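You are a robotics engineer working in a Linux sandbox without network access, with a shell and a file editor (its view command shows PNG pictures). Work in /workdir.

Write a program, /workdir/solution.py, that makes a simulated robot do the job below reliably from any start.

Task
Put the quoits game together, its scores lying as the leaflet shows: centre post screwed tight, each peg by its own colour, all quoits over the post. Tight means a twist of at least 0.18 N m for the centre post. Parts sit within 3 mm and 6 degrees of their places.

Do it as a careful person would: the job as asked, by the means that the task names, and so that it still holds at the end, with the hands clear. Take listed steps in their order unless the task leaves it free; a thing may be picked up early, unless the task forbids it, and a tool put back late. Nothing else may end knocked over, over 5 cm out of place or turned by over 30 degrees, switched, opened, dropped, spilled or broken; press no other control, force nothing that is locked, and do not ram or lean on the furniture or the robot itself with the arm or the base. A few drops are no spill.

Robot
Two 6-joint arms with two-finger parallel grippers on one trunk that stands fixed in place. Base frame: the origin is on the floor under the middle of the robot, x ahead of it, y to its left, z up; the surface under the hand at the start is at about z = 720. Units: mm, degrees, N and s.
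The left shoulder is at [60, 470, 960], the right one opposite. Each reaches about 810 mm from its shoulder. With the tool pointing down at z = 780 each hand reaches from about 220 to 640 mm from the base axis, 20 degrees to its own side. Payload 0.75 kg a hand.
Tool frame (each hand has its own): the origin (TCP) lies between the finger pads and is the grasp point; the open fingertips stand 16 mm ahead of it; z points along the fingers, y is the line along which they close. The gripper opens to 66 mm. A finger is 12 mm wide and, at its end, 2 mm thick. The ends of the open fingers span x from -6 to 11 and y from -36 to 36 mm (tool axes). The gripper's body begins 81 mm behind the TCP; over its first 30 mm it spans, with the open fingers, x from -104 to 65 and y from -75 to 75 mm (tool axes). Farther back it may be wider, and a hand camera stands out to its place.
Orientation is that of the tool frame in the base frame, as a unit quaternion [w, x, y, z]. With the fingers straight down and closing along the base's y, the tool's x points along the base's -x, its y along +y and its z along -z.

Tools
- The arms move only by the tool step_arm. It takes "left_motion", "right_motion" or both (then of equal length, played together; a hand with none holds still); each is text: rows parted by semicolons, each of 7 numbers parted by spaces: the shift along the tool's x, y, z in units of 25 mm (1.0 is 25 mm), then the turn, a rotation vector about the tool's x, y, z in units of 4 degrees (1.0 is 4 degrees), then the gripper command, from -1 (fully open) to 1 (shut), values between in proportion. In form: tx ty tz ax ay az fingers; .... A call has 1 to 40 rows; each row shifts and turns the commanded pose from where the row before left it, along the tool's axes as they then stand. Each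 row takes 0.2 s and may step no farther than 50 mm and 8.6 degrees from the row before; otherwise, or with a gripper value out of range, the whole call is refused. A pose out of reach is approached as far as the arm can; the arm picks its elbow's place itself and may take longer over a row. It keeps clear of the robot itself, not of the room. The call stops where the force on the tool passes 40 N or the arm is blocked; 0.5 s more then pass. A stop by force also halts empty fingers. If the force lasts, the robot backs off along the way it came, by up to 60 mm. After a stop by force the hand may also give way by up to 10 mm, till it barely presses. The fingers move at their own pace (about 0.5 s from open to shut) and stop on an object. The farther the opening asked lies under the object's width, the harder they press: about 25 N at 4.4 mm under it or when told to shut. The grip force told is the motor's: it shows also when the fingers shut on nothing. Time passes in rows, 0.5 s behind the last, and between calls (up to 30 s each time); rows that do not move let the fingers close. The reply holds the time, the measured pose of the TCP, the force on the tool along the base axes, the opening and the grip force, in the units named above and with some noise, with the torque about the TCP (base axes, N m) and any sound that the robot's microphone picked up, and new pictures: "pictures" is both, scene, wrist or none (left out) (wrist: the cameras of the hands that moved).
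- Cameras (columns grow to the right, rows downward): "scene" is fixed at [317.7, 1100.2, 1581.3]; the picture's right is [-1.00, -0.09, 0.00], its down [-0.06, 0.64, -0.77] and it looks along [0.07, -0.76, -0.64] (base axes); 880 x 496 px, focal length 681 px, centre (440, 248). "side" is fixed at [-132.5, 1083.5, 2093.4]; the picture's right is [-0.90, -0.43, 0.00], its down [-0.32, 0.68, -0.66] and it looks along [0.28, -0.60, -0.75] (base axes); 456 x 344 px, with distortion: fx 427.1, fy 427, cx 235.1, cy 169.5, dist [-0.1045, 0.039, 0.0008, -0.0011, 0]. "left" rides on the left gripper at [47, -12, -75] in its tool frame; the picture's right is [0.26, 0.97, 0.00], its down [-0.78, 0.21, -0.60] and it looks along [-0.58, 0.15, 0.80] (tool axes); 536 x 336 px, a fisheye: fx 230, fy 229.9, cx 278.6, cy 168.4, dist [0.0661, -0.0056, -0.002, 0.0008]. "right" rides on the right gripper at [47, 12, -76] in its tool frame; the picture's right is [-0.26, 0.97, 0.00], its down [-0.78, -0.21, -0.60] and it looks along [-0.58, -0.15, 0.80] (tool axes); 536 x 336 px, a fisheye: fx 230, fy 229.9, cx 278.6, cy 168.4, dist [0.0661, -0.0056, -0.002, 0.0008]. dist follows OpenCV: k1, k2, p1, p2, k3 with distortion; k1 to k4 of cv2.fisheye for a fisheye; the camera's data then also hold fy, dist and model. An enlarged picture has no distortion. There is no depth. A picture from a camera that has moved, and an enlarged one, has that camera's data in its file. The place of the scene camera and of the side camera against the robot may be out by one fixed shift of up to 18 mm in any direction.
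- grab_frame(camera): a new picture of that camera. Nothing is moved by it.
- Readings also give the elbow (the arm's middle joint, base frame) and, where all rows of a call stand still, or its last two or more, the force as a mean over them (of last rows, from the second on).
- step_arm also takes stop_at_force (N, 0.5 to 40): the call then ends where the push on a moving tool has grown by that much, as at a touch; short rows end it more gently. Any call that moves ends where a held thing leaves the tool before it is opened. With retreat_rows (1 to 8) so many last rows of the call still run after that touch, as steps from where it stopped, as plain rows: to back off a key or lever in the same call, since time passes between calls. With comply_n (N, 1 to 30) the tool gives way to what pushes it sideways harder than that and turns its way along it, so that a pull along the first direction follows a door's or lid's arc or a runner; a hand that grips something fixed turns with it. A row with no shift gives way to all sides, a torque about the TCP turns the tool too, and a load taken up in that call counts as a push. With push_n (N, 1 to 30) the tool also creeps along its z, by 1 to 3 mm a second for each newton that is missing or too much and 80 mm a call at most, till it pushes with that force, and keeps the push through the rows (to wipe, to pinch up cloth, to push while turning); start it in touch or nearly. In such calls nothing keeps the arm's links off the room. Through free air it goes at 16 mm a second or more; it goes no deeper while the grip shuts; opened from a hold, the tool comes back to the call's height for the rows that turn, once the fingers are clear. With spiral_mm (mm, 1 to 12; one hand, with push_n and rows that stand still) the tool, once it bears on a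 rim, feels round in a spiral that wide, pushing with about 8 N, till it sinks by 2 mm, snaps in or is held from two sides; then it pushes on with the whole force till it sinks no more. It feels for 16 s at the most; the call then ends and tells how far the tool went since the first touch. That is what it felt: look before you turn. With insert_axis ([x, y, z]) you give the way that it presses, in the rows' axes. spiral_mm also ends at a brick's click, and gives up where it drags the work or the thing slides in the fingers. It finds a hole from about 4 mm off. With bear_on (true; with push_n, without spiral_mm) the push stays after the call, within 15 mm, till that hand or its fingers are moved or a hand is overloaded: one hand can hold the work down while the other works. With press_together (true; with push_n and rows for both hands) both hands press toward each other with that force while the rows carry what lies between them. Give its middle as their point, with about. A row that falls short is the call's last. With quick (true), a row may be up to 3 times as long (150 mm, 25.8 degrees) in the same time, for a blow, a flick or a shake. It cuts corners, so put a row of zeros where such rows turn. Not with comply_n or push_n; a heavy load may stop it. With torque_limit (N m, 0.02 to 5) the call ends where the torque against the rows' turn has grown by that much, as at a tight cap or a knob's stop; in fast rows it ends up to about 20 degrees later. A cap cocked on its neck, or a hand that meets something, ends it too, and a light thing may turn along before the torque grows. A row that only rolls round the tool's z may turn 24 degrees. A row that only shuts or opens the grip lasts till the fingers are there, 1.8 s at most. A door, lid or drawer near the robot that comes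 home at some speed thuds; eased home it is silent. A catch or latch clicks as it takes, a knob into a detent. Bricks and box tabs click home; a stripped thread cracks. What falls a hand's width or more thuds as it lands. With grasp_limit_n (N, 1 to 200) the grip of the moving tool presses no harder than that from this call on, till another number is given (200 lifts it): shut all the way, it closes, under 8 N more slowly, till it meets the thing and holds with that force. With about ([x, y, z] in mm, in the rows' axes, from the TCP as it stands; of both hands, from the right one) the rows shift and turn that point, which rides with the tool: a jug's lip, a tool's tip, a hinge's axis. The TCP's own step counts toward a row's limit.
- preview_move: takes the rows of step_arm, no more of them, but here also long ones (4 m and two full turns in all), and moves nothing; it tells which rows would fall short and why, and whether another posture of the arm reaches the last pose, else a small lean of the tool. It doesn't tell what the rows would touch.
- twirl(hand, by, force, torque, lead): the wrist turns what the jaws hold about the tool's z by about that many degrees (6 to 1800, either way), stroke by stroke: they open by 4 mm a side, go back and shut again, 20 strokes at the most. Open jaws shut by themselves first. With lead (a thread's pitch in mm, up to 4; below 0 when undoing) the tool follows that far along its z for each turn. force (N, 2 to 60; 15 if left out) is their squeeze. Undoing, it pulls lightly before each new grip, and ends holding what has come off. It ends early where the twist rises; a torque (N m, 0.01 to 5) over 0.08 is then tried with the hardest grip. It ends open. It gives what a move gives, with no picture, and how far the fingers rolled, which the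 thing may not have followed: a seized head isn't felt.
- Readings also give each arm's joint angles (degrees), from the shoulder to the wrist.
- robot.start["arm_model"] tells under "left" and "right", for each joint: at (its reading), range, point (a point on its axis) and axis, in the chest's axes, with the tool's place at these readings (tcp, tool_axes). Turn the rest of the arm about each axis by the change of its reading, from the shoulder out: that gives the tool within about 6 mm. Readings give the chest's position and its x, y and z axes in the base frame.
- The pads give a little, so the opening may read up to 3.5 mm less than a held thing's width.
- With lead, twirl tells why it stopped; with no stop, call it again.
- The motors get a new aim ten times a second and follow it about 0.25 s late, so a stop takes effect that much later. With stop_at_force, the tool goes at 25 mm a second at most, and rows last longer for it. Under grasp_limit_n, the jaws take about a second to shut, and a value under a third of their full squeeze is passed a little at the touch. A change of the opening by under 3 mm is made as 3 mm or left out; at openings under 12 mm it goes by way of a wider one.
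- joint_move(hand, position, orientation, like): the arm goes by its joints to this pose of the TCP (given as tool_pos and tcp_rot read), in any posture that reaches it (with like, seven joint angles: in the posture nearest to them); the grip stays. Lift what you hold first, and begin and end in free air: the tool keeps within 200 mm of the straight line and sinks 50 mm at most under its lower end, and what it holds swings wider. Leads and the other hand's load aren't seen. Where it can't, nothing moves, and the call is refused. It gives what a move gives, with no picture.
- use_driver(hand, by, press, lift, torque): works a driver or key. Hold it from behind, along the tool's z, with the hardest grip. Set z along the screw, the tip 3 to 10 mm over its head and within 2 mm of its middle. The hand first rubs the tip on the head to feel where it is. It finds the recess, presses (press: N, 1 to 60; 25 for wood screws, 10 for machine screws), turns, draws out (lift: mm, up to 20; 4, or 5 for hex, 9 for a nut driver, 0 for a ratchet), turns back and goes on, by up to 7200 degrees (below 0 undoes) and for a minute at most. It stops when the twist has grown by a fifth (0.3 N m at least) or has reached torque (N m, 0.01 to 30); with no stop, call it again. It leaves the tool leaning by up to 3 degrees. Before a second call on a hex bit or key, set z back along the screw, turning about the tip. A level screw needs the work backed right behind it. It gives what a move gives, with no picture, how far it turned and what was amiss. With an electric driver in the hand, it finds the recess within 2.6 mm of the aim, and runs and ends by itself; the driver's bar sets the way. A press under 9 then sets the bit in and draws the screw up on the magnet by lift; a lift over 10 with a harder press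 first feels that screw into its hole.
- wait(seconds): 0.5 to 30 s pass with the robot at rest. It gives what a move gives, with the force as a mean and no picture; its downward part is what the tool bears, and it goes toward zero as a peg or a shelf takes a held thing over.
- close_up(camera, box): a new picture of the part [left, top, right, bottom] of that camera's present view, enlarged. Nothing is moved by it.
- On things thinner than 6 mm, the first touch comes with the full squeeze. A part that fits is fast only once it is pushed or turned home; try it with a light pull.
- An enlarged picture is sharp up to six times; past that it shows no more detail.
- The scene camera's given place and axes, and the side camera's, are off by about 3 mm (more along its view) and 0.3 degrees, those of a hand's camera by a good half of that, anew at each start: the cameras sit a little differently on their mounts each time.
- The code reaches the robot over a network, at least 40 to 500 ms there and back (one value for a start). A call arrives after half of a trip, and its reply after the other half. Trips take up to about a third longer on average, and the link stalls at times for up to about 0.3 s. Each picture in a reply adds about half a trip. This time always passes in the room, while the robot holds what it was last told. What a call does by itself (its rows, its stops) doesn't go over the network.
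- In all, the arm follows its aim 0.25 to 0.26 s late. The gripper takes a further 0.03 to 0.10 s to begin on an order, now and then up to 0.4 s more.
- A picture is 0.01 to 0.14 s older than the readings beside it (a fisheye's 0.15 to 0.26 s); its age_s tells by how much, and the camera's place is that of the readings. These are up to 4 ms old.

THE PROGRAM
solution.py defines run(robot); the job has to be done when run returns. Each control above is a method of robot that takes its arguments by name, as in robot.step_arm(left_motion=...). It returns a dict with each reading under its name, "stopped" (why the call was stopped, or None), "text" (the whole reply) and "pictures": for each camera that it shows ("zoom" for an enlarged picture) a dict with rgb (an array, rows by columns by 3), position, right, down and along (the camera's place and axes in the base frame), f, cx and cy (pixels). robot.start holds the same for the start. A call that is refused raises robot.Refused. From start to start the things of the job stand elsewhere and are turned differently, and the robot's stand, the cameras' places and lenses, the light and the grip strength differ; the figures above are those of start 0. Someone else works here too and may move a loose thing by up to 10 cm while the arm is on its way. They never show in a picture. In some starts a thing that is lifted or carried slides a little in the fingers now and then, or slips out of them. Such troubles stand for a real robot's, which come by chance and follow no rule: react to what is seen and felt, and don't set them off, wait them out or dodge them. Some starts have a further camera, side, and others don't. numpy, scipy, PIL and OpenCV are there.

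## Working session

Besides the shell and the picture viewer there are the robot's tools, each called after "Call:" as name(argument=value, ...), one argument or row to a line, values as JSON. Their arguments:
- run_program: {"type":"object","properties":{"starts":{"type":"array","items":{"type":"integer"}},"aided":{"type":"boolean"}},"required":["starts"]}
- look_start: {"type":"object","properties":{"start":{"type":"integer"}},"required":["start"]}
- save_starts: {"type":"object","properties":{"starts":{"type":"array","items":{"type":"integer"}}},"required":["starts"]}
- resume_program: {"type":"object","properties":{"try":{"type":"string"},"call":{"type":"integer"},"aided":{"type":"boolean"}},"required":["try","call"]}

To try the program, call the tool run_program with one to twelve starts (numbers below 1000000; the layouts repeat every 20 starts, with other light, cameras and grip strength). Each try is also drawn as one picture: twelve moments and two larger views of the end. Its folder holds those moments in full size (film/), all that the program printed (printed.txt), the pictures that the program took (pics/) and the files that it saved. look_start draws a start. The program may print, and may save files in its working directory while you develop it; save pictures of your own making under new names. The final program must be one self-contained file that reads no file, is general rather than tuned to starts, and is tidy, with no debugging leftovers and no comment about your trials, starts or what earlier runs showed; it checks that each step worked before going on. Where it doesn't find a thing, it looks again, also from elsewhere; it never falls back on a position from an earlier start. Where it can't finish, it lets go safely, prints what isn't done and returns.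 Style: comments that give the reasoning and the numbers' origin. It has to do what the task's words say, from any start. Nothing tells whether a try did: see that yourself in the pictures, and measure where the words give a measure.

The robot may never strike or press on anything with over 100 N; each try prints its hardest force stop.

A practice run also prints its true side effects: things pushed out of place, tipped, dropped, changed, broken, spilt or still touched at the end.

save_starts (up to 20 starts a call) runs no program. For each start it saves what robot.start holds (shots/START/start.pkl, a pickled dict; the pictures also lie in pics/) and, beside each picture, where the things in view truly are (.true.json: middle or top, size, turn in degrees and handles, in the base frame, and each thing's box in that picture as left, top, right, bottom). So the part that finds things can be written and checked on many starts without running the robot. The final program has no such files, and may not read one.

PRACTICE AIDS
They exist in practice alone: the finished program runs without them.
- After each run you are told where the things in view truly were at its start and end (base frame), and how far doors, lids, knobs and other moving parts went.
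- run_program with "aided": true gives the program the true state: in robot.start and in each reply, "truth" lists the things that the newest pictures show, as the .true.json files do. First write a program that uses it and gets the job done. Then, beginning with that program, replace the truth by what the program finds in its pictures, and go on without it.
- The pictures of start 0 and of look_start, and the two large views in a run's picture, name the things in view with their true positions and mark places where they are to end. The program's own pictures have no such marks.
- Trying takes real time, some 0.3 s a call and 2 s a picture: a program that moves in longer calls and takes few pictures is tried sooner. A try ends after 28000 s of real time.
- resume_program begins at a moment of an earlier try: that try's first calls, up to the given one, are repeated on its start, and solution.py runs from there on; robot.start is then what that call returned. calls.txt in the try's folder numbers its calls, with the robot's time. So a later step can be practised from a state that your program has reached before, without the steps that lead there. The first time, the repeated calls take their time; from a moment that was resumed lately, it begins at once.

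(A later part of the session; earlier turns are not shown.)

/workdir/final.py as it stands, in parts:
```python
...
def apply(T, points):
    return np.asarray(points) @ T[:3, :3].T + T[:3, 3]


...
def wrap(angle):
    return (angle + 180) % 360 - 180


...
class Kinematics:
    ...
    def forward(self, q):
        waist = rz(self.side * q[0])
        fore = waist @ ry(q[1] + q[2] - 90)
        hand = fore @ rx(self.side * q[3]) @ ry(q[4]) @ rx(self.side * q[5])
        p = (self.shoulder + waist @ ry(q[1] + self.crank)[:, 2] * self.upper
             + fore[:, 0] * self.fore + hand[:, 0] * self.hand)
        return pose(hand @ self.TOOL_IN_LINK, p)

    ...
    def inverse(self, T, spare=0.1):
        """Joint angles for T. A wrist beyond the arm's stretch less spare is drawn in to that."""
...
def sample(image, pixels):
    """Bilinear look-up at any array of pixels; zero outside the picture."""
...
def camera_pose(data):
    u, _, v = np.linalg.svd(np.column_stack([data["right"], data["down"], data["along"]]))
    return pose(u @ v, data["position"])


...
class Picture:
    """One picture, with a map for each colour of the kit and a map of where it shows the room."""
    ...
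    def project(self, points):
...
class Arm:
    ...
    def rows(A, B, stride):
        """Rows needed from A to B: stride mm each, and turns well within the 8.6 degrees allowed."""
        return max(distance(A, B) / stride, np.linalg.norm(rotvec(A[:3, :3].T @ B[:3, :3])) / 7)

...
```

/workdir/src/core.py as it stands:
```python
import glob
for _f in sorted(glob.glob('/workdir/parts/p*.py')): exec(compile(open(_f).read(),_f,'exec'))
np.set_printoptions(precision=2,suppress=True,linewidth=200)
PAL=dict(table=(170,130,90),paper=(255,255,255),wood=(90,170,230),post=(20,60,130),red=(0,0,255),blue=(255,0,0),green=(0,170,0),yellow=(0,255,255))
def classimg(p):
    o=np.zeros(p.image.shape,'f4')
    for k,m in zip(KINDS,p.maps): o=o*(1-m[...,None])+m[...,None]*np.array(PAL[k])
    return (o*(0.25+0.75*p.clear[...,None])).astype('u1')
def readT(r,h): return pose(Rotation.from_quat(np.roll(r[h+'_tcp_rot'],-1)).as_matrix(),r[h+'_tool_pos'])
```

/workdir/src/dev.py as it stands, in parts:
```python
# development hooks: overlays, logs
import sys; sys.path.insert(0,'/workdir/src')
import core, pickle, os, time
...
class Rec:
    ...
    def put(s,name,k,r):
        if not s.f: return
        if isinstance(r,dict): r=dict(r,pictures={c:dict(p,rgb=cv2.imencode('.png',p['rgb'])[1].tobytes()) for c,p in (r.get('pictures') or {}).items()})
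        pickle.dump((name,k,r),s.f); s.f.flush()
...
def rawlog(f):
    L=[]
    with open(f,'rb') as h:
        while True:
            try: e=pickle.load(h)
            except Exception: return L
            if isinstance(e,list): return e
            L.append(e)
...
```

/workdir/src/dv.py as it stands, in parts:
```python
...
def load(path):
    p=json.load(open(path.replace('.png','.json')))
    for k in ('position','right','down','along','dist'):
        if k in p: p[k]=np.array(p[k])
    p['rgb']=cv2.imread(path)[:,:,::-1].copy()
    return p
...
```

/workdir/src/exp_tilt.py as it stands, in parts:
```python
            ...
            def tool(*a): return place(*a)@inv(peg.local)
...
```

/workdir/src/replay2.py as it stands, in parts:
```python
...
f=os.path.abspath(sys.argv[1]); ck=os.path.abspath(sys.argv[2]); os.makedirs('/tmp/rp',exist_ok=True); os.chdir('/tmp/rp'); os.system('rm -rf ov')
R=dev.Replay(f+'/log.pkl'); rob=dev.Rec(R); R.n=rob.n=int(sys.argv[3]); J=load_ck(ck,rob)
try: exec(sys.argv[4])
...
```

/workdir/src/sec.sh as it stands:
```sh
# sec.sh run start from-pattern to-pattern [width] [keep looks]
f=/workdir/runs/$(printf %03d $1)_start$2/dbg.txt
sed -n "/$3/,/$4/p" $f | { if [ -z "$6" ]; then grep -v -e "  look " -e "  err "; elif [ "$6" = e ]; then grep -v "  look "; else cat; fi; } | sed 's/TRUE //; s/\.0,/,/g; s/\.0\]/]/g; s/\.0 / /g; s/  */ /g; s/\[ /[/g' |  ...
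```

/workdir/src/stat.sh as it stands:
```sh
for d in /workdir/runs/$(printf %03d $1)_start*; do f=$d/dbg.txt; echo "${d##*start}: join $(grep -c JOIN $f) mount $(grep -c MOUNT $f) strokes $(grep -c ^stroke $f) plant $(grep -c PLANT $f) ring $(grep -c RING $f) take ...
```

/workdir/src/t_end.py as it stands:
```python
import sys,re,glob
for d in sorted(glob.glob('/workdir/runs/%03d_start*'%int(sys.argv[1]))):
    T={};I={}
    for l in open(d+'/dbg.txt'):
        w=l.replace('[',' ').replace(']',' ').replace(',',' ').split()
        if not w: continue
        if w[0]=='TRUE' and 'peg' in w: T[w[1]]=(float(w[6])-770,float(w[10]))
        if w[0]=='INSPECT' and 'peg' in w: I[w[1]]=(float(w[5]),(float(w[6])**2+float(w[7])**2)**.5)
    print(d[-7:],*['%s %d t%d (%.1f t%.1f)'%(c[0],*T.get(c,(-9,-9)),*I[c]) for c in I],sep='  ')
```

Call:
run_program(
  starts=[27,40,41,42,43,45,46,48,53,56,57,59],
  aided=true,
)

```text
start 27: the program ran to its end; ended at 1439 s after 635 calls; force stops 0; side effects: none; picture: runs/037_start27/film.png
truly, at the start (base frame, mm): lower cross bar middle [322.0, 168.0, 739.0], turned -7.0 degrees; upper cross bar middle [372.0, -4.0, 732.0], turned 47.0 degrees; red quoit peg middle [436.0, 339.0, 772.0], turned -87.0 degrees; blue quoit peg middle [430.0, 443.0, 772.0], turned -87.0 degrees; green quoit peg middle [438.0, 287.0, 772.0], turned -87.0 degrees; yellow quoit peg middle [433.0, 391.0, 772.0], turned -87.0 degrees; rope quoit middle [254.0, -284.0, 727.0], turned 118.0 degrees; rope quoit middle [410.0, -262.0, 727.0], turned -109.0 degrees; rope quoit middle [697.0, -221.0, 727.0], turned 17.0 degrees; centre post middle [220.0, 328.0, 733.0], turned 85.0 degrees; leaflet middle [655.0, 144.0,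 853.0], turned -89.0 degrees
truly, at the end (base frame, mm): lower cross bar middle [347.0, 79.0, 739.0], turned -137.0 degrees; upper cross bar middle [347.0, 79.0, 732.0], turned -46.0 degrees; red quoit peg middle [433.0, 160.0, 770.0], turned 31.0 degrees; blue quoit peg middle [261.0, -2.0, 770.0], turned -164.0 degrees; green quoit peg middle [428.0, -7.0, 770.0], turned 145.0 degrees; yellow quoit peg middle [265.0, 164.0, 770.0], turned -44.0 degrees; rope quoit middle [345.0, 79.0, 751.0], turned 12.0 degrees; rope quoit middle [346.0, 78.0, 765.0], turned -6.0 degrees; rope quoit middle [347.0, 80.0, 779.0], turned 75.0 degrees; centre post middle [347.0, 79.0, 795.0], turned -135.0 degrees
upper bar: the left arm stopped: stopped in row 7 (left hand): the held thing left the tool; the commanded pose is now the measured one
The game is put together.
The post took a twist of about 0.34 N m.

start 40: the program ran to its end; ended at 1175 s after 576 calls; force stops 0; side effects: none; picture: runs/037_start40/film.png
truly, at the start (base frame, mm): lower cross bar middle [369.0, 209.0, 739.0], turned 39.0 degrees; upper cross bar middle [477.0, -68.0, 732.0], turned 92.0 degrees; red quoit peg middle [531.0, 349.0, 772.0], turned -91.0 degrees; blue quoit peg middle [532.0, 453.0, 772.0], turned -91.0 degrees; green quoit peg middle [530.0, 297.0, 772.0], turned -91.0 degrees; yellow quoit peg middle [531.0, 401.0, 772.0], turned -91.0 degrees; rope quoit middle [300.0, -295.0, 727.0], turned -121.0 degrees; rope quoit middle [420.0, -275.0, 727.0], turned -90.0 degrees; rope quoit middle [560.0, -363.0, 727.0], turned 111.0 degrees; centre post middle [328.0, 406.0, 733.0], turned 123.0 degrees; leaflet middle [765.0, 44.0, 853.0], turned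 -103.0 degrees
truly, at the end (base frame, mm): lower cross bar middle [410.0, 218.0, 739.0], turned -107.0 degrees; upper cross bar middle [410.0, 218.0, 732.0], turned -16.0 degrees; red quoit peg middle [444.0, 331.0, 770.0], turned -106.0 degrees; blue quoit peg middle [376.0, 105.0, 770.0], turned 57.0 degrees; green quoit peg middle [524.0, 186.0, 770.0], turned 162.0 degrees; yellow quoit peg middle [297.0, 250.0, 770.0], turned -47.0 degrees; rope quoit middle [410.0, 217.0, 751.0], turned -122.0 degrees; rope quoit middle [411.0, 217.0, 765.0], turned -75.0 degrees; rope quoit middle [410.0, 217.0, 779.0], turned 141.0 degrees; centre post middle [410.0, 218.0, 795.0], turned -119.0 degrees
upper bar: the lower bar is not where it was
The game is put together.
The post took a twist of about 0.29 N m.

start 41: the program ran to its end; ended at 1488 s after 609 calls; force stops 0; side effects: none; picture: runs/037_start41/film.png
truly, at the start (base frame, mm): lower cross bar middle [373.0, 15.0, 739.0], turned -63.0 degrees; upper cross bar middle [534.0, -20.0, 732.0], turned -87.0 degrees; red quoit peg middle [462.0, 355.0, 772.0], turned -87.0 degrees; blue quoit peg middle [457.0, 459.0, 772.0], turned -87.0 degrees; green quoit peg middle [465.0, 304.0, 772.0], turned -87.0 degrees; yellow quoit peg middle [459.0, 407.0, 772.0], turned -87.0 degrees; rope quoit middle [354.0, -358.0, 727.0], turned -113.0 degrees; rope quoit middle [478.0, -234.0, 727.0], turned 104.0 degrees; rope quoit middle [656.0, -194.0, 727.0], turned 22.0 degrees; centre post middle [299.0, 205.0, 733.0], turned -168.0 degrees; leaflet middle [721.0, 146.0, 853.0], turned -86.0 degrees
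truly, at the end (base frame, mm): lower cross bar middle [408.0, 185.0, 739.0], turned -74.0 degrees; upper cross bar middle [407.0, 184.0, 732.0], turned 16.0 degrees; red quoit peg middle [376.0, 298.0, 770.0], turned 48.0 degrees; blue quoit peg middle [439.0, 71.0, 770.0], turned -147.0 degrees; green quoit peg middle [521.0, 216.0, 770.0], turned 166.0 degrees; yellow quoit peg middle [294.0, 153.0, 770.0], turned -42.0 degrees; rope quoit middle [407.0, 183.0, 751.0], turned -82.0 degrees; rope quoit middle [408.0, 184.0, 765.0], turned -91.0 degrees; rope quoit middle [410.0, 184.0, 779.0], turned 51.0 degrees; centre post middle [408.0, 185.0, 795.0], turned -24.0 degrees
upper bar: the lower bar is not where it was
upper bar: the left arm stopped: stopped in row 7 (left hand): the held thing left the tool; the commanded pose is now the measured one
The game is put together.
The post took a twist of about 0.33 N m.

start 42: the program ran to its end; ended at 1269 s after 588 calls; force stops 0; side effects: none; picture: runs/037_start42/film.png
truly, at the start (base frame, mm): lower cross bar middle [362.0, 70.0, 739.0], turned -100.0 degrees; upper cross bar middle [583.0, 70.0, 732.0], turned -83.0 degrees; red quoit peg middle [539.0, 367.0, 772.0], turned -90.0 degrees; blue quoit peg middle [540.0, 471.0, 772.0], turned -90.0 degrees; green quoit peg middle [539.0, 315.0, 772.0], turned -90.0 degrees; yellow quoit peg middle [540.0, 419.0, 772.0], turned -90.0 degrees; rope quoit middle [319.0, -220.0, 727.0], turned 108.0 degrees; rope quoit middle [483.0, -191.0, 727.0], turned 55.0 degrees; rope quoit middle [636.0, -292.0, 727.0], turned 161.0 degrees; centre post middle [330.0, 311.0, 733.0], turned -77.0 degrees
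truly, at the end (base frame, mm): lower cross bar middle [411.0, 140.0, 739.0], turned -100.0 degrees; upper cross bar middle [411.0, 141.0, 732.0], turned -10.0 degrees; red quoit peg middle [432.0, 257.0, 770.0], turned -115.0 degrees; blue quoit peg middle [390.0, 24.0, 770.0], turned -134.0 degrees; green quoit peg middle [527.0, 119.0, 770.0], turned -73.0 degrees; yellow quoit peg middle [295.0, 162.0, 770.0], turned -55.0 degrees; rope quoit middle [411.0, 140.0, 751.0], turned 113.0 degrees; rope quoit middle [411.0, 139.0, 765.0], turned -134.0 degrees; rope quoit middle [412.0, 140.0, 779.0], turned -88.0 degrees; centre post middle [411.0, 140.0, 795.0], turned 79.0 degrees
upper bar: the lower bar is not where it was
The game is put together.
The post took a twist of about 0.28 N m.

start 43: the program ran to its end; ended at 1241 s after 568 calls; force stops 0; side effects: none; picture: runs/037_start43/film.png
truly, at the start (base frame, mm): lower cross bar middle [519.0, 17.0, 739.0], turned 9.0 degrees; upper cross bar middle [552.0, -201.0, 732.0], turned -2.0 degrees; red quoit peg middle [531.0, 310.0, 772.0], turned -89.0 degrees; blue quoit peg middle [529.0, 414.0, 772.0], turned -89.0 degrees; green quoit peg middle [532.0, 258.0, 772.0], turned -89.0 degrees; yellow quoit peg middle [530.0, 362.0, 772.0], turned -89.0 degrees; rope quoit middle [324.0, -359.0, 727.0], turned 163.0 degrees; rope quoit middle [504.0, -323.0, 727.0], turned 147.0 degrees; rope quoit middle [692.0, -387.0, 727.0], turned -97.0 degrees; centre post middle [384.0, 137.0, 733.0], turned 51.0 degrees
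truly, at the end (base frame, mm): lower cross bar middle [352.0, 83.0, 739.0], turned -48.0 degrees; upper cross bar middle [352.0, 83.0, 732.0], turned 42.0 degrees; red quoit peg middle [273.0, 171.0, 770.0], turned 30.0 degrees; blue quoit peg middle [430.0, -5.0, 770.0], turned -33.0 degrees; green quoit peg middle [439.0, 163.0, 770.0], turned 163.0 degrees; yellow quoit peg middle [265.0, 4.0, 770.0], turned 132.0 degrees; rope quoit middle [353.0, 81.0, 751.0], turned 84.0 degrees; rope quoit middle [352.0, 81.0, 765.0], turned -112.0 degrees; rope quoit middle [352.0, 83.0, 779.0], turned -55.0 degrees; centre post middle [352.0, 83.0, 795.0], turned -109.0 degrees
The game is put together.
The post took a twist of about 0.35 N m.

start 45: the program ran to its end; ended at 1711 s after 695 calls; force stops 0; side effects: none; picture: runs/037_start45/film.png
truly, at the start (base frame, mm): lower cross bar middle [436.0, 135.0, 739.0], turned 2.0 degrees; upper cross bar middle [241.0, -92.0, 732.0], turned -90.0 degrees; red quoit peg middle [487.0, 319.0, 772.0], turned -88.0 degrees; blue quoit peg middle [484.0, 423.0, 772.0], turned -88.0 degrees; green quoit peg middle [489.0, 267.0, 772.0], turned -88.0 degrees; yellow quoit peg middle [485.0, 371.0, 772.0], turned -88.0 degrees; rope quoit middle [397.0, -21.0, 727.0], turned 23.0 degrees; rope quoit middle [473.0, -163.0, 727.0], turned -86.0 degrees; rope quoit middle [579.0, -313.0, 727.0], turned 165.0 degrees; centre post middle [344.0, 348.0, 733.0], turned -171.0 degrees
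truly, at the end (base frame, mm): lower cross bar middle [402.0, 184.0, 739.0], turned 0.0 degrees; upper cross bar middle [402.0, 184.0, 732.0], turned 90.0 degrees; red quoit peg middle [283.0, 184.0, 770.0], turned 33.0 degrees; blue quoit peg middle [520.0, 185.0, 770.0], turned 75.0 degrees; green quoit peg middle [401.0, 302.0, 770.0], turned 1.0 degrees; yellow quoit peg middle [403.0, 66.0, 770.0], turned 151.0 degrees; rope quoit middle [402.0, 182.0, 751.0], turned 97.0 degrees; rope quoit middle [402.0, 184.0, 765.0], turned -26.0 degrees; rope quoit middle [403.0, 183.0, 779.0], turned 166.0 degrees; centre post middle [402.0, 184.0, 795.0], turned 140.0 degrees
upper bar: the bars don't go together
The game is put together.
The post took a twist of about 0.35 N m.

start 46: the program ran to its end; ended at 1201 s after 535 calls; force stops 0; side effects: none; picture: runs/037_start46/film.png
truly, at the start (base frame, mm): lower cross bar middle [383.0, 53.0, 739.0], turned 39.0 degrees; upper cross bar middle [419.0, -133.0, 732.0], turned 23.0 degrees; red quoit peg middle [458.0, 265.0, 772.0], turned -86.0 degrees; blue quoit peg middle [452.0, 369.0, 772.0], turned -86.0 degrees; green quoit peg middle [461.0, 213.0, 772.0], turned -86.0 degrees; yellow quoit peg middle [455.0, 317.0, 772.0], turned -86.0 degrees; rope quoit middle [298.0, -322.0, 727.0], turned -102.0 degrees; rope quoit middle [435.0, -350.0, 727.0], turned -40.0 degrees; rope quoit middle [716.0, -301.0, 727.0], turned 42.0 degrees; centre post middle [357.0, 279.0, 733.0], turned 11.0 degrees
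truly, at the end (base frame, mm): lower cross bar middle [382.0, 56.0, 739.0], turned 38.0 degrees; upper cross bar middle [382.0, 56.0, 732.0], turned 129.0 degrees; red quoit peg middle [289.0, -17.0, 770.0], turned 12.0 degrees; blue quoit peg middle [475.0, 128.0, 770.0], turned -140.0 degrees; green quoit peg middle [309.0, 148.0, 770.0], turned -18.0 degrees; yellow quoit peg middle [456.0, -37.0, 770.0], turned -177.0 degrees; rope quoit middle [382.0, 55.0, 751.0], turned 159.0 degrees; rope quoit middle [381.0, 56.0, 765.0], turned 103.0 degrees; rope quoit middle [383.0, 56.0, 779.0], turned 74.0 degrees; centre post middle [382.0, 56.0, 795.0], turned 84.0 degrees
quoit 2: the quoit 2 is not where it was
The game is put together.
The post took a twist of about 0.33 N m.

start 48: the program ran to its end; ended at 1290 s after 636 calls; force stops 0; side effects: none; picture: runs/037_start48/film.png
truly, at the start (base frame, mm): lower cross bar middle [453.0, 261.0, 739.0], turned -88.0 degrees; upper cross bar middle [492.0, -28.0, 732.0], turned -9.0 degrees; red quoit peg middle [539.0, 345.0, 772.0], turned -96.0 degrees; blue quoit peg middle [549.0, 448.0, 772.0], turned -96.0 degrees; green quoit peg middle [534.0, 293.0, 772.0], turned -96.0 degrees; yellow quoit peg middle [544.0, 396.0, 772.0], turned -96.0 degrees; rope quoit middle [282.0, -295.0, 727.0], turned -99.0 degrees; rope quoit middle [378.0, -173.0, 727.0], turned -43.0 degrees; rope quoit middle [542.0, -243.0, 727.0], turned -48.0 degrees; centre post middle [338.0, 220.0, 733.0], turned -85.0 degrees; leaflet middle [783.0, 121.0, 853.0], turned -93.0 degrees
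truly, at the end (base frame, mm): lower cross bar middle [356.0, 94.0, 739.0], turned -48.0 degrees; upper cross bar middle [357.0, 94.0, 732.0], turned 42.0 degrees; red quoit peg middle [277.0, 181.0, 770.0], turned 18.0 degrees; blue quoit peg middle [435.0, 7.0, 770.0], turned -22.0 degrees; green quoit peg middle [444.0, 173.0, 770.0], turned 158.0 degrees; yellow quoit peg middle [269.0, 15.0, 770.0], turned 127.0 degrees; rope quoit middle [357.0, 95.0, 751.0], turned 167.0 degrees; rope quoit middle [356.0, 94.0, 765.0], turned 43.0 degrees; rope quoit middle [356.0, 96.0, 779.0], turned 40.0 degrees; centre post middle [356.0, 94.0, 795.0], turned -75.0 degrees
upper bar: the lower bar is not where it was
The game is put together.
The post took a twist of about 0.25 N m.

start 53: the program ran to its end; ended at 1272 s after 572 calls; force stops 0; side effects: none; picture: runs/037_start53/film.png
truly, at the start (base frame, mm): lower cross bar middle [353.0, 237.0, 739.0], turned -11.0 degrees; upper cross bar middle [358.0, -66.0, 732.0], turned 2.0 degrees; red quoit peg middle [491.0, 403.0, 772.0], turned -91.0 degrees; blue quoit peg middle [493.0, 507.0, 772.0], turned -91.0 degrees; green quoit peg middle [490.0, 351.0, 772.0], turned -91.0 degrees; yellow quoit peg middle [492.0, 455.0, 772.0], turned -91.0 degrees; rope quoit middle [295.0, -252.0, 727.0], turned 0.0 degrees; rope quoit middle [417.0, -264.0, 727.0], turned -22.0 degrees; rope quoit middle [561.0, -226.0, 727.0], turned -95.0 degrees; centre post middle [335.0, 429.0, 733.0], turned -96.0 degrees; leaflet middle [644.0, 110.0, 853.0], turned -99.0 degrees
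truly, at the end (base frame, mm): lower cross bar middle [350.0, 110.0, 739.0], turned 133.0 degrees; upper cross bar middle [350.0, 110.0, 732.0], turned -137.0 degrees; red quoit peg middle [431.0, 26.0, 771.0], turned -139.0 degrees; blue quoit peg middle [269.0, 196.0, 770.0], turned -138.0 degrees; green quoit peg middle [264.0, 29.0, 770.0], turned 130.0 degrees; yellow quoit peg middle [435.0, 191.0, 770.0], turned 148.0 degrees; rope quoit middle [349.0, 110.0, 751.0], turned 118.0 degrees; rope quoit middle [351.0, 110.0, 765.0], turned -70.0 degrees; rope quoit middle [348.0, 111.0, 779.0], turned -112.0 degrees; centre post middle [350.0, 110.0, 795.0], turned -75.0 degrees
upper bar: the lower bar is not where it was
The game is put together.
The post took a twist of about 0.37 N m.

start 56: the program ran to its end; ended at 1100 s after 566 calls; force stops 0; side effects: none; picture: runs/037_start56/film.png
truly, at the start (base frame, mm): lower cross bar middle [294.0, 91.0, 739.0], turned 102.0 degrees; upper cross bar middle [497.0, 147.0, 732.0], turned -142.0 degrees; red quoit peg middle [493.0, 359.0, 772.0], turned -84.0 degrees; blue quoit peg middle [482.0, 462.0, 772.0], turned -84.0 degrees; green quoit peg middle [499.0, 307.0, 772.0], turned -84.0 degrees; yellow quoit peg middle [488.0, 411.0, 772.0], turned -84.0 degrees; rope quoit middle [310.0, -131.0, 727.0], turned 8.0 degrees; rope quoit middle [509.0, -386.0, 727.0], turned 39.0 degrees; rope quoit middle [656.0, -199.0, 727.0], turned 93.0 degrees; centre post middle [403.0, 302.0, 733.0], turned 176.0 degrees; leaflet middle [792.0, 66.0, 853.0], turned -86.0 degrees
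truly, at the end (base frame, mm): lower cross bar middle [348.0, 90.0, 739.0], turned 47.0 degrees; upper cross bar middle [348.0, 90.0, 732.0], turned 137.0 degrees; red quoit peg middle [267.0, 4.0, 770.0], turned -158.0 degrees; blue quoit peg middle [428.0, 177.0, 770.0], turned 35.0 degrees; green quoit peg middle [260.0, 170.0, 770.0], turned -47.0 degrees; yellow quoit peg middle [434.0, 10.0, 770.0], turned -39.0 degrees; rope quoit middle [349.0, 88.0, 751.0], turned -66.0 degrees; rope quoit middle [348.0, 91.0, 765.0], turned 161.0 degrees; rope quoit middle [349.0, 90.0, 779.0], turned 124.0 degrees; centre post middle [348.0, 90.0, 795.0], turned -76.0 degrees
upper bar: the left arm stopped: stopped in row 7 (left hand): the held thing left the tool; the commanded pose is now the measured one
The game is put together.
The post took a twist of about 0.33 N m.

start 57: the program ran to its end; ended at 947 s after 483 calls; force stops 0; side effects: none; picture: runs/037_start57/film.png
truly, at the start (base frame, mm): lower cross bar middle [357.0, 94.0, 739.0], turned -123.0 degrees; upper cross bar middle [517.0, 183.0, 732.0], turned 101.0 degrees; red quoit peg middle [479.0, 434.0, 772.0], turned -84.0 degrees; blue quoit peg middle [469.0, 538.0, 772.0], turned -84.0 degrees; green quoit peg middle [484.0, 383.0, 772.0], turned -84.0 degrees; yellow quoit peg middle [474.0, 486.0, 772.0], turned -84.0 degrees; rope quoit middle [327.0, -257.0, 727.0], turned 20.0 degrees; rope quoit middle [500.0, -274.0, 727.0], turned -166.0 degrees; rope quoit middle [633.0, -174.0, 727.0], turned -62.0 degrees; centre post middle [291.0, 388.0, 733.0], turned -4.0 degrees; leaflet middle [717.0, 268.0, 853.0], turned -80.0 degrees
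truly, at the end (base frame, mm): lower cross bar middle [353.0, 102.0, 739.0], turned -125.0 degrees; upper cross bar middle [353.0, 101.0, 732.0], turned -35.0 degrees; red quoit peg middle [421.0, 198.0, 770.0], turned -136.0 degrees; blue quoit peg middle [285.0, 5.0, 770.0], turned -148.0 degrees; green quoit peg middle [450.0, 34.0, 770.0], turned -31.0 degrees; yellow quoit peg middle [256.0, 170.0, 770.0], turned 137.0 degrees; rope quoit middle [353.0, 102.0, 751.0], turned -45.0 degrees; rope quoit middle [352.0, 102.0, 765.0], turned 174.0 degrees; rope quoit middle [353.0, 102.0, 779.0], turned -22.0 degrees; centre post middle [353.0, 102.0, 795.0], turned 84.0 degrees
The game is put together.
The post took a twist of about 0.30 N m.

start 59: the program ran to its end; ended at 1405 s after 589 calls; force stops 0; side effects: none; picture: runs/037_start59/film.png
truly, at the start (base frame, mm): lower cross bar middle [334.0, 7.0, 739.0], turned 80.0 degrees; upper cross bar middle [566.0, -75.0, 732.0], turned 128.0 degrees; red quoit peg middle [534.0, 199.0, 772.0], turned -92.0 degrees; blue quoit peg middle [537.0, 303.0, 772.0], turned -92.0 degrees; green quoit peg middle [532.0, 147.0, 772.0], turned -92.0 degrees; yellow quoit peg middle [535.0, 251.0, 772.0], turned -92.0 degrees; rope quoit middle [307.0, -387.0, 727.0], turned 36.0 degrees; rope quoit middle [491.0, -312.0, 727.0], turned -134.0 degrees; rope quoit middle [687.0, -326.0, 727.0], turned 97.0 degrees; centre post middle [313.0, 253.0, 733.0], turned -51.0 degrees
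truly, at the end (base frame, mm): lower cross bar middle [341.0, 89.0, 739.0], turned 132.0 degrees; upper cross bar middle [341.0, 89.0, 732.0], turned -137.0 degrees; red quoit peg middle [420.0, 1.0, 770.0], turned -141.0 degrees; blue quoit peg middle [262.0, 176.0, 770.0], turned 25.0 degrees; green quoit peg middle [255.0, 8.0, 770.0], turned -46.0 degrees; yellow quoit peg middle [427.0, 169.0, 770.0], turned -18.0 degrees; rope quoit middle [342.0, 88.0, 751.0], turned -163.0 degrees; rope quoit middle [340.0, 88.0, 765.0], turned -168.0 degrees; rope quoit middle [341.0, 89.0, 779.0], turned 139.0 degrees; centre post middle [341.0, 89.0, 795.0], turned 48.0 degrees; ant moat middle [456.0, 858.0, 731.0], turned -92.0 degrees
upper bar: the upper bar is not where it was
upper bar: the upper bar has shifted in the fingers
The game is put together.
The post took a twist of about 0.27 N m.
```

```bash
cd /workdir; sh src/stat.sh 37; python3 src/t_end.py 37; sh src/sec.sh 37 45 "STEP upper" "STEP centre" 140 | grep -v -e closed | head -60
```

```text
27: join 1 mount 1 strokes 6 plant 4 ring 3 takes 16 errs 227 gates 0 steps 18 100 162 314 368 421 474 540 565 591  TWIST 0.29 TWIST 0.34  ENDS 99 1.0 101 0.78
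ENDS 96 1.0 100 0.81
END 635 1439.0
40: join 1 mount 1 strokes 6 plant 4 ring 3 takes 15 errs 204 gates 0 steps 18 22 66 199 259 313 368 427 471 520  TWIST 0.25 TWIST 0.29  ENDS 97 1.0 100 0.78
END 576 1174.9
41: join 1 mount 1 strokes 6 plant 4 ring 3 takes 17 errs 219 gates 0 steps 18 22 33 116 236 288 345 402 459 503 553  TWIST 0.3 TWIST 0.33  ENDS 99 0.95 97 0.74
END 609 1487.4
42: join 3 mount 1 strokes 6 plant 4 ring 3 takes 14 errs 222 gates 0 steps 18 22 74 203 256 315 369 436 483 530  TWIST 0.27 TWIST 0.28  ENDS 97 1.0 99 0.77
END 588 1268.7
43: join 1 mount 1 strokes 6 plant 4 ring 3 takes 13 errs 209 gates 0 steps 18 96 269 323 376 431 486 512 536  TWIST 0.29 TWIST 0.35  ENDS 97 1.0 99 0.79
ENDS 97 1.0 101 0.79
END 568 1240.7
45: join 4 mount 1 strokes 6 plant 4 ring 3 takes 15 errs 286 gates 0 steps 18 161 183 327 383 438 493 555 582 637  TWIST 0.35 TWIST 0.33  ENDS 96 0.71 97 1.0
END 695 1710.4
46: join 2 mount 1 strokes 6 plant 5 ring 3 takes 11 errs 213 gates 1 steps 18 69 200 255 313 370 447 471 495 500  TWIST 0.3 TWIST 0.33  ENDS 100 0.93 99 0.78
END 535 1201.0
48: join 2 mount 1 strokes 6 plant 4 ring 3 takes 13 errs 223 gates 0 steps 18 42 115 318 377 437 492 551 580 607  TWIST 0.18 TWIST 0.18 TWIST 0.21 TWIST 0.18 TWIST 0.25  ENDS 97 1.0 95 0.72
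END 636 1290.1
53: join 3 mount 1 strokes 6 plant 4 ring 3 takes 12 errs 214 gates 1 steps 18 22 104 221 276 328 383 443 466 490 520 546  TWIST 0.34 TWIST 0.37  ENDS 100 1.0 99 0.76
END 572 1272.3
56: join 1 mount 1 strokes 6 plant 4 ring 3 takes 14 errs 198 gates 0 steps 18 52 109 267 322 378 432 491 512 535  TWIST 0.33 TWIST 0.3  ENDS 97 0.97 95 0.75
ENDS 96 1.0 96 0.74
END 566 1099.5
57: join 1 mount 1 strokes 6 plant 4 ring 3 takes 11 errs 172 gates 0 steps 18 46 189 243 293 347 405 430 451  TWIST 0.25 TWIST 0.3  ENDS 99 0.97 99 0.81
ENDS 101 1.0 95 0.75
END 483 947.3
59: join 1 mount 1 strokes 6 plant 4 ring 3 takes 14 errs 204 gates 9 steps 18 44 68 75 78 115 286 339 391 448 506 531 552  TWIST 0.27 TWIST 0.26  ENDS 100 1.0 99 0.76
ENDS 99 1.0 94 0.77
END 589 1404.6
start27  r 0 t0 (0.6 t0.4)  b 0 t0 (-0.4 t0.9)  g 0 t0 (0.2 t0.1)  y 0 t0 (-0.6 t1.2)
start40  r 0 t0 (0.0 t0.9)  b 0 t1 (1.4 t1.5)  g 0 t0 (-0.1 t0.5)  y 0 t0 (1.4 t1.4)
start41  r 0 t0 (-0.3 t1.3)  b 0 t0 (0.5 t0.2)  g 0 t0 (-0.4 t0.6)  y 0 t0 (-1.4 t3.1)
start42  r 0 t1 (-0.2 t1.6)  b 0 t0 (1.1 t0.3)  g 0 t0 (0.3 t0.3)  y 0 t0 (-0.8 t1.9)
start43  r 0 t0 (-0.2 t1.0)  b 0 t0 (0.6 t0.3)  g 0 t0 (0.3 t0.9)  y 0 t0 (-3.6 t1.8)
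start45  r 0 t1 (-0.2 t2.2)  b 0 t1 (0.9 t0.4)  g 0 t2 (0.5 t1.8)  y 0 t0 (0.7 t0.5)
start46  r 0 t0 (-1.4 t1.2)  b 0 t0 (0.4 t0.5)  g 0 t0 (0.1 t0.5)  y 0 t0 (-0.0 t1.2)
start48  r 0 t0 (0.2 t0.8)  b 0 t0 (0.7 t0.4)  g 0 t0 (0.4 t0.7)  y 0 t0 (-1.9 t1.8)
start53  r 1 t2 (1.1 t1.2)  b 0 t0 (0.0 t0.3)  g 0 t0 (0.5 t0.3)  y 0 t0 (0.7 t0.4)
start56  r 0 t0 (-1.5 t1.7)  b 0 t0 (0.7 t0.9)  g 0 t0 (-1.8 t1.5)  y 0 t0 (0.0 t0.8)
start57  r 0 t0 (0.6 t0.8)  b 0 t0 (-1.2 t1.3)  g 0 t0 (-0.2 t0.4)  y 0 t0 (0.0 t0.8)
start59  r 0 t0 (0.3 t0.7)  b 0 t0 (-0.1 t1.1)  g 0 t0 (-5.1 t1.5)  y 0 t0 (-0.2 t2.4)
STEP upper bar call 18 clock 41.2
site True [410. 160. 717.74] 0.0
TAKE quoit 1 right 0 [1.25 2.17 9.5 -90. 155.88 0. ] [52.57 59.39 55.68 0.05 64.9 -7.45]
in hand [-0.64 0.21 0.65 -0.38 0.43 0.01] 42.6
SET DOWN quoit 1 [330. -60. 7.]
TAKE lower bar left 1.44 [-33.5 0. 21. 0. 180. -0. ] [44.6 45.35 83.95 -0.01 50.64 45.69]
in hand [0.06 -0.01 -0.6 0.06 -0.17 -0.04] 43.5
SET DOWN lower bar [410. 160. -0.74]
site False [409.16 161.64 718.88] 0.3
TAKE upper bar right 16.44 [33.5 2.07 22.87 165. -0. 0. ] [55.5 36.07 104.72 16.48 48.95 -45.99]
in hand [-0.24 -0.31 1.13 -5.77 0.17 -0.01] 45.2
SET DOWN upper bar [330. -240. -0.44]
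TAKE upper bar right 21.76 [-62.68 0. 22.53 -0. 144. -0. ] [64.96 41.93 100.88 -32.24 63.73 146.54]
in hand [0. -0. -0. 0. 0. 0.] 43.4
JOIN
 at [3.78 -0.58 25.78 -0.55 -0.73 -0.02] [-6.5, -8, 6.5] 43.4
JOIN
 at [-1.42 1.2 13.46 0.16 0.68 -0.23] [-6.6, -7.5, 1.9] 43.4
 at [1.96 -4.64 8.56 -0.4 -0.9 0.37] [-9.5, -13.4, 9.5] 43.5
JOIN
 at [-0.53 0.41 18.59 -0.03 0.01 0.01] [-0.1, 0.1, 1.2] 43.4
 at [1.69 -3.72 8.64 -0.19 -0.61 0.32] [-5, -7.8, 8.4] 43.5
SETBACK the bars don't go together
STEP upper bar call 161 clock 399.8
site False [410.83 167.38 719.23] 0.05
JOIN
 at [-0.39 -0.94 16.21 -0.02 -0.04 -0.01] [-8.4, -10, 1.2] 43.5
 at [0.94 -1.91 0.01 -0.01 -0.23 0.66] [-4.5, -6.4, 3] 43.5
seated upper bar [0.37 -0.13 0.11 0.23 0.04 -0.01] 0
STEP centre post call 183 clock 456.5
```

```bash
cd /workdir && cat > /tmp/leaf.py <<'E'
import sys,os,glob; sys.path.insert(0,'/workdir/src'); os.chdir('/tmp')
from dev import *
tiles={}
for d in sorted(glob.glob('/workdir/runs/037_*')+glob.glob('/workdir/runs/032_*')+glob.glob('/workdir/runs/028_*')):
    n=int(d.split('start')[1])
    u=pickle.Unpickler(open(sorted(glob.glob(d+'/ck_*'))[0],'rb')); u.persistent_load=lambda k:None; J=u.load()
    Lf=J.world.leaflet.pose
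    a,b=np.meshgrid(np.linspace(210,-210,300),np.linspace(1,0,230))
    P=apply(Lf,np.stack([b*LEAFLET_DEPTH,a,b*LEAFLET_HEIGHT],-1))
    best=(0,None)
    with open(d+'/log.pkl','rb') as h:
        for i in range(19):
            name,k,r=pickle.load(h)
            if not isinstance(r,dict): continue
            for c,p in (r.get('pictures') or {}).items():
                if c not in('left','right'): continue
                p['rgb']=cv2.imdecode(np.frombuffer(p['rgb'],'u1'),1); pic=Picture(p); arm=J.arms[c=='right']
                q=arm.kinematics.inverse(camera_pose(p)@inv(arm.mount)); C=arm.kinematics.forward(q+arm.tool.error)@arm.camera.local
                im=sample(p['rgb'].astype('f4'),pic.project(apply(inv(C),P))); s=(im.min(2)>90).mean()
                if s>best[0]: best=(s,im)
    im=np.ascontiguousarray(best[1][...,::-1].astype('u1')); cv2.putText(im,str(n),(4,18),0,.6,(0,0,255),2)
    if n%20 not in tiles or best[0]>tiles[n%20][0]: tiles[n%20]=(best[0],im)
T=[tiles[k][1] if k in tiles else np.zeros((230,300,3),'u1') for k in range(20)]
cv2.imwrite('/tmp/leaf.png',np.vstack([np.hstack(T[i:i+5]) for i in range(0,20,5)]))
E
python3 /tmp/leaf.py
```

```text
(no output)
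```

View /tmp/leaf.png

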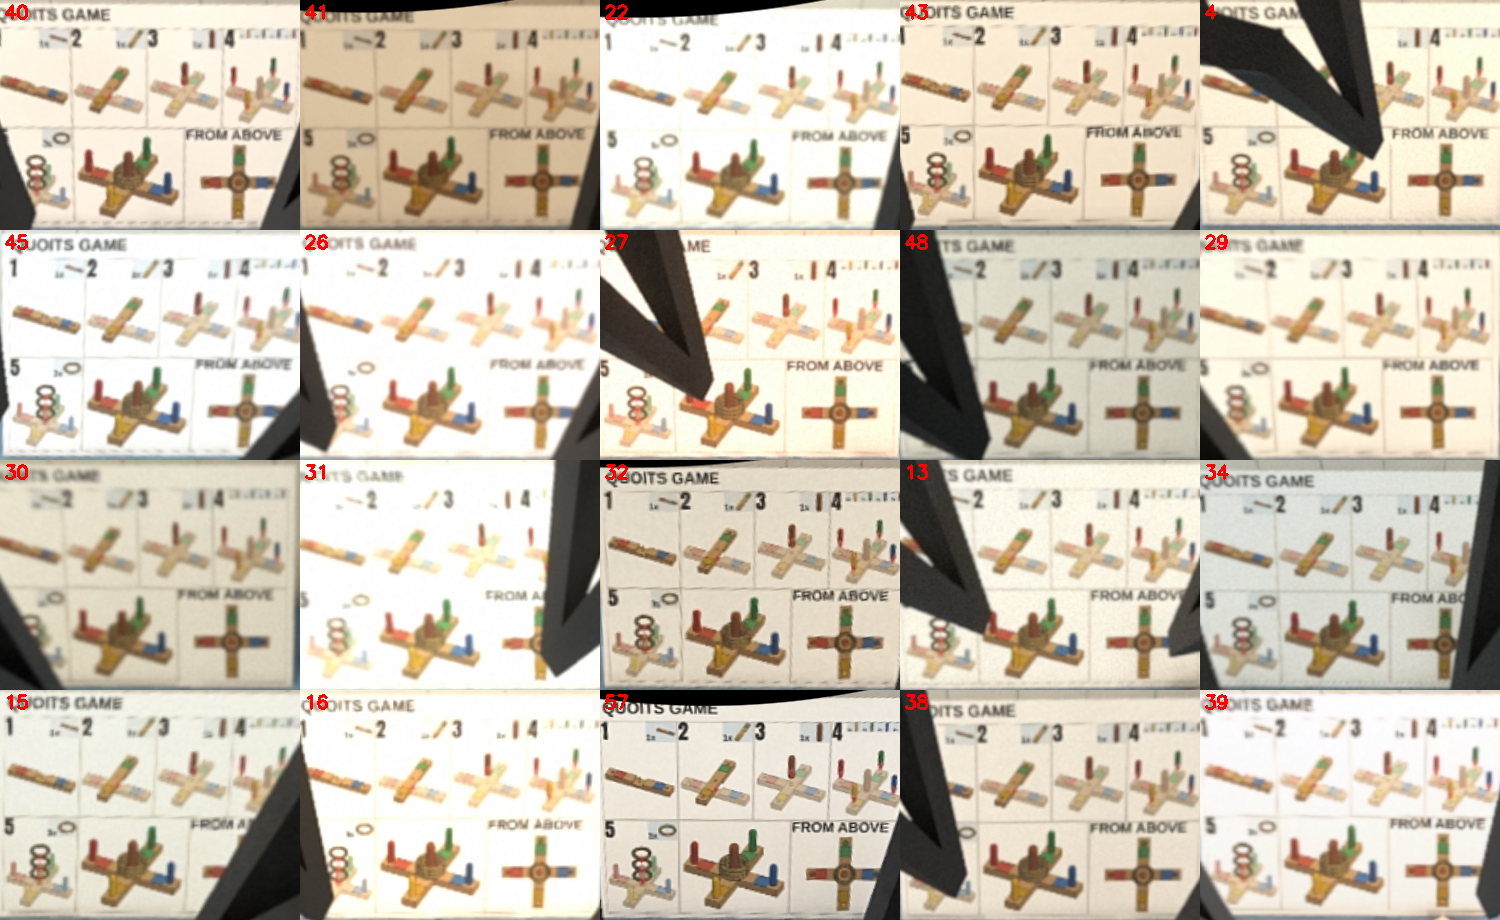

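```bash
cd /workdir && sh src/sec.sh 37 48 "MOUNT" "STEP red" 120 | head -130; cat src/t_wind.py
```

```text
MOUNT
 at [-0.28 -0.35 2.85 0.32 0.07 0.01] [1, -0.8, 0.1] 24.8
stroke 161.83 None 0.1 [-1.2, 1, 11.6] 24.5
closed 24.5 22.6 None
stroke 461.02 None 0.09 [-0.4, 0.3, 8.6] 24.5
closed 24.8 22.4 None
stroke 760.22 None 0.09 [2.2, -2.3, 10.7] 24.5
closed 24.8 23 None
stroke 1059.88 None 0.07 [0.3, 0, 9.3] 24.8
closed 24.5 23.3 None
stroke 1358.81 None 0.12 [1.3, -2.4, 9.3] 24.5
closed 24.5 23 None
stroke 1399.04 None 0.13 [-0.4, -0.5, 12.4] 24.5
 wind 1402.67 None 0.16 [-1, -0.2, 12.3] 24.5
 wind 1406.81 None 0.13 [2.2, -3.6, 12.2] 24.5
 wind 1410.85 None 0.11 [2.5, -2.9, 11.1] 24.5
 wind 1414.77 None 0.14 [3.5, -4.9, 10.1] 24.5
 wind 1418.68 None 0.1 [2, -3.7, 10.4] 24.5
 wind 1422.67 None 0.14 [-0.3, -1.2, 11.2] 24.5
 wind 1426.33 None 0.12 [-0.3, -0.4, 9.1] 24.5
 wind 1430.95 None 0.17 [-0.6, -1.4, 11.8] 24.5
 wind 1434.97 None 0.12 [2.6, -3.4, 9.6] 24.5
 wind 1438.67 None 0.14 [2.4, -2.6, 8.9] 24.5
 wind 1442.92 None 0.15 [-1.2, -1.1, 10.9] 24.5
 wind 1446.11 None 0.26 [2.8, -4, 9.2] 24.5
 wind 1450.52 None 0.25 [2.6, -5.3, 11.6] 24.5
 wind 1454.68 None 0.26 [0, -1.6, 9.7] 24.8
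 wind 1458.42 None 0.15 [1.3, -3.4, 8.8] 24.8
 wind 1462.13 None 0.13 [2.8, -3, 6.5] 24.5
 wind 1466.32 None 0.18 [1.5, -1.9, 6.6] 24.5
 wind 1470.16 None 0.26 [0.9, -1.5, 5.5] 24.5
 wind 1474.06 None 0.27 [-0.7, 0.4, 7.2] 24.5
TWIST 0.18
closed 24.5 22.9 None
 wind 1477.13 None 0.25 [-0.6, 0.4, 11.1] 24.5
 wind 1481.44 None 0.23 [-0.5, 0.5, 10.8] 24.8
 wind 1485.26 None 0.17 [0.2, -1.8, 10.3] 24.8
 wind 1489.13 None 0.15 [-1.6, -0.5, 8.9] 24.5
 wind 1493.18 None 0.21 [-0.9, 1.1, 7.6] 24.5
 wind 1496.98 None 0.26 [-3.8, 0.8, 7.5] 24.5
 wind 1500.86 None 0.27 [-0.5, -1.6, 5.5] 24.5
 wind 1505.15 None 0.24 [-2.5, 2.5, 4.8] 24.8
TWIST 0.18
closed 24.5 23.3 None
 wind 1508.16 None 0.31 [-0.7, 0.3, 11.3] 24.5
 wind 1512.3 None 0.25 [0.6, -1.8, 11.6] 24.8
 wind 1516.43 None 0.16 [3.1, -4.1, 10.8] 24.8
 wind 1520.61 None 0.12 [2.7, -2.9, 12] 24.5
 wind 1524.4 None 0.22 [-1.9, 1.1, 7.1] 24.5
 wind 1528.29 None 0.27 [0.7, -1.5, 6.3] 24.5
 wind 1532.08 None 0.26 [-2.2, 1.5, 6.5] 24.5
 wind 1536.29 None 0.17 [-4.5, 4.1, 7.1] 24.8
TWIST 0.21
closed 24.5 23.1 None
 wind 1539.76 None 0.22 [0.6, -1.2, 12.9] 24.5
 wind 1543.49 None 0.25 [-1.2, 1.4, 10.9] 24.8
 wind 1547.63 None 0.18 [0.8, -1.6, 8.6] 24.8
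 wind 1551.66 None 0.18 [-2.4, 2.1, 10] 24.5
 wind 1555.53 None 0.21 [-3.9, 4.5, 9.2] 24.5
 wind 1559.28 None 0.26 [-3.3, 4, 9.1] 24.5
 wind 1563.34 None 0.27 [0.7, -0.3, 5.3] 24.5
 wind 1567.36 None 0.26 [-0.2, -0.1, 4.7] 24.8
TWIST 0.18
closed 24.5 22.9 None
 wind 1570.17 None 0.26 [4.1, -4.9, 12.8] 24.5
 wind 1573.76 None 0.3 [2.6, -2.9, 10.4] 24.5
 wind 1578.4 None 0.16 [0.4, -0.1, 9.1] 24.8
 wind 1582.1 None 0.2 [0.3, -0.5, 9.2] 24.5
 wind 1585.89 None 0.19 [0.5, -0.4, 5.1] 24.5
 wind 1589.83 None 0.14 [-1.3, 1.5, 5.4] 24.5
 wind 1593.93 None 0.34 [0.1, 0.9, 4.8] 24.5
 wind 1597.4 None 0.27 [0.5, 0.4, 3.3] 24.5
TWIST 0.25
seated centre post [0.43 -0.21 -2.81 -0.81 -0.07 150.01] 0
STEP red peg call 318 clock 645.7
import sys,glob,re
for d in sorted(glob.glob('/workdir/runs/%03d_start*'%int(sys.argv[1]))):
    out=[]
    for l in open(d+'/dbg.txt'):
        w=l.split()
        if w and w[0] in('wind','stroke'): t,m=w[1],re.search(r'(-?[\d.]+) \[',l).group(1); st='S'*('stopped' in l)
        if w and w[0]=='T':
            y=dict((a[:3],float(b)) for a,b in re.findall(r'(\w+) [\w ]+ y(-?[\d.]+)',l[9:]))
            if 'cen' in y and 'low' in y: out.append((float(t),m+st,y['cen']-y['low'],y['low']))
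    r0,l0=out[-1][2],out[-12][3]
    print(d[-2:],'%.0f'%out[-1][0],' '.join('%s/%.0f/%.0f'%(m[1:],(r-r0+180)%360-180,l-l0) for t,m,r,l in out[-12:]))
```

```bash
cd /workdir && cat > src/t_tw.py <<'E'
# torque and true post turn for the step-by-step part
import sys,glob; sys.path.insert(0,'/workdir/src')
from dev import *
for d in sorted(glob.glob('/workdir/runs/%03d_start%s'%(int(sys.argv[1]),sys.argv[2] if len(sys.argv)>2 else '*'))):
    L=rawlog(d+'/log.pkl'); rows=[]; drags=[]
    for n,(name,k,r) in enumerate(L):
        if name!='step_arm' or isinstance(r,tuple): continue
        h='left' if 'left_motion' in k else 'right'; v=np.array([x.split() for x in k[h+'_motion'].split(';')],float)
        if abs(v[:,:5]).max()<1e-4 and abs(v[:,5]).max()>.01 and v[0,6]>.9:
            T={u['name'][:3]:u for u in r.get('truth') or ()}
            if 'torque_limit' in k: drags.append(r[h+'_ft_torque'][2])
            elif 'cen' in T and 'low' in T: rows.append((n,r[h+'_ft_torque'][2],T['cen']['yaw']-T['low']['yaw'],T['low']['yaw'],r[h+'_grip_force'],h,r[h+'_width']))
    if not rows: continue
    dr=np.median(drags); i=max(0,next(i for i,x in enumerate(rows) if x[1]-dr>.12)-2)
    print(d[-2:],rows[0][5][0],'call',rows[i][0],'grip %.0f w %.1f drag %.2f:'%(rows[0][4],rows[0][6],dr),' '.join('%.0f/%.0f%s'%(100*(t-dr),wrap(y-rows[-1][2]),'(%.0f)'%(l-rows[i][3]) if abs(l-rows[i][3])>1 else '') for n,t,y,l,*_ in rows[i:]))
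E
python3 src/t_tw.py 37; python3 src/t_tw.py 32
```

```text
27 l call 293 grip 33 w 24.4 drag 0.04: 6/11 6/7 18/3 24/2 29/0 24/0 18/1 15/1 8/1 18/1 34/0
40 l call 163 grip 22 w 24.6 drag 0.12: 3/8 6/4 16/2 24/1 13/0 15/0 15/0 12/0 12/0 25/0 17/0 12/0 12/0 23/0 29/0
41 l call 217 grip 30 w 24.4 drag 0.11: 4/8 12/5 22/4 26/2 30/1 26/0 16/0 18/0 20/0 34/0
42 l call 181 grip 24 w 24.7 drag 0.09: 3/13 8/9 15/5 18/3 15/3 10/3 22/2 27/0 18/0 14/0 15/0 28/0
43 l call 246 grip 31 w 24.5 drag 0.10: 4/14 11/12 12/10 16/7 19/5 18/3 29/1 14/1 10/1 11/1 16/1 36/0
45 l call 308 grip 33 w 24.4 drag 0.09: 4/12 5/8 13/4 35/1 35/0 28/0 23/0 33/0 27/0 31/0
46 l call 178 grip 33 w 24.5 drag 0.14: 7/17 4/13 15/10 18/6 10/6 18/6 24/4 30/1 30/2 32/1 26/0 18/0
48 l call 223 grip 24 w 24.5 drag 0.10: 5/10 5/6 16/4 16/2 16/2 5/2 4/2 8/2 16/2 18/2 16/1 14/1 8/1 5/1 12/1 16/1 18/1 14/1 22/2 16/2 6/2 2/2 12/2 18/2 16/1 8/1 12/1 16/1 8/1 8/0 12/0 16/0 18/1 16/1 16/1 20/0 6/0 11/0 10/0 5/0 25/1(-2) 18/0(-2)
53 l call 201 grip 33 w 24.3 drag 0.09: 10/11 6/7 18/5 24/3 33/1 34/0 11/0 16/0 37/0 32/0 26/0
56 l call 227 grip 22 w 24.5 drag 0.04: 8/9 3/6 24/3 24/2 24/2 16/2 18/2 16/2 24/2 32/1 8/0 18/0 23/0 18/0 18/0 10/0 15/0 30/0
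57 l call 164 grip 28 w 24.6 drag 0.10: 5/18 5/14 14/10 16/6 22/3 19/2 19/2 18/2 12/2 25/1 18/1 30/0 22/0 16/0
59 l call 252 grip 33 w 24.4 drag 0.11: 4/10 7/6 26/3 26/2 20/2 12/2 4/1 12/1 24/1 20/1 7/1 6/1 5/1 22/1 18/1 10/1 5/0 12/0 19/0 26/1 24/0
21 l call 191 grip 28 w 24.6 drag 0.08: 6/11 3/7 14/4 13/4 22/2 28/1 23/1 23/0 21/0 21/0 10/0 18/0 28/0
23 l call 239 grip 28 w 24.6 drag 0.08: 7/13 2/8 13/5 19/3 9/3 11/3 17/2 23/1 20/0 14/1 12/0 21/0 18/0 21/0 15/0 5/0 15/0 30/0
24 l call 227 grip 33 w 24.4 drag 0.11: -2/11 1/6 12/3 12/3 10/3 18/2 30/0 28/0 28/0 22/0 12/0
29 l call 229 grip 33 w 24.5 drag 0.09: 12/11 10/6 15/3 26/1 24/1 13/1 15/0 22/1 29/-1 22/0(-2) 18/0(-2) 14/0(-2) 17/0(-2) 30/0(-3)
30 l call 230 grip 24 w 24.9 drag 0.08: 8/8 6/4 16/2 20/2 22/2 29/1 15/1 20/1 30/0 24/0
31 l call 216 grip 32 w 24.4 drag 0.15: 5/9 11/5 21/4 31/2 19/1 26/0 25/0 14/0 14/0 23/0 36/0
32 l call 213 grip 31 w 24.4 drag 0.10: -2/12 2/8 16/4 26/2 38/1 34/0 25/0 10/0 25/0 31/0
34 l call 179 grip 34 w 24.4 drag 0.10: 11/4 6/4 16/3 26/2 31/0 22/0 22/0 28/0 25/0 20/0
35 l call 241 grip 27 w 24.7 drag 0.12: 4/5 12/4 14/3 29/2 21/1 17/1 8/1 20/1 22/1 16/0 13/0 13/0 13/0 25/0 29/0
38 l call 176 grip 29 w 24.5 drag 0.11: 8/9 11/5 16/3 15/2 29/0 18/0 12/0 23/0 22/0 18/0 15/0 5/0 12/0 28/0
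39 l call 247 grip 31 w 24.4 drag 0.10: -1/12 -2/8 16/5 24/3 31/2 29/0 14/0 20/0 36/0 32/0
```

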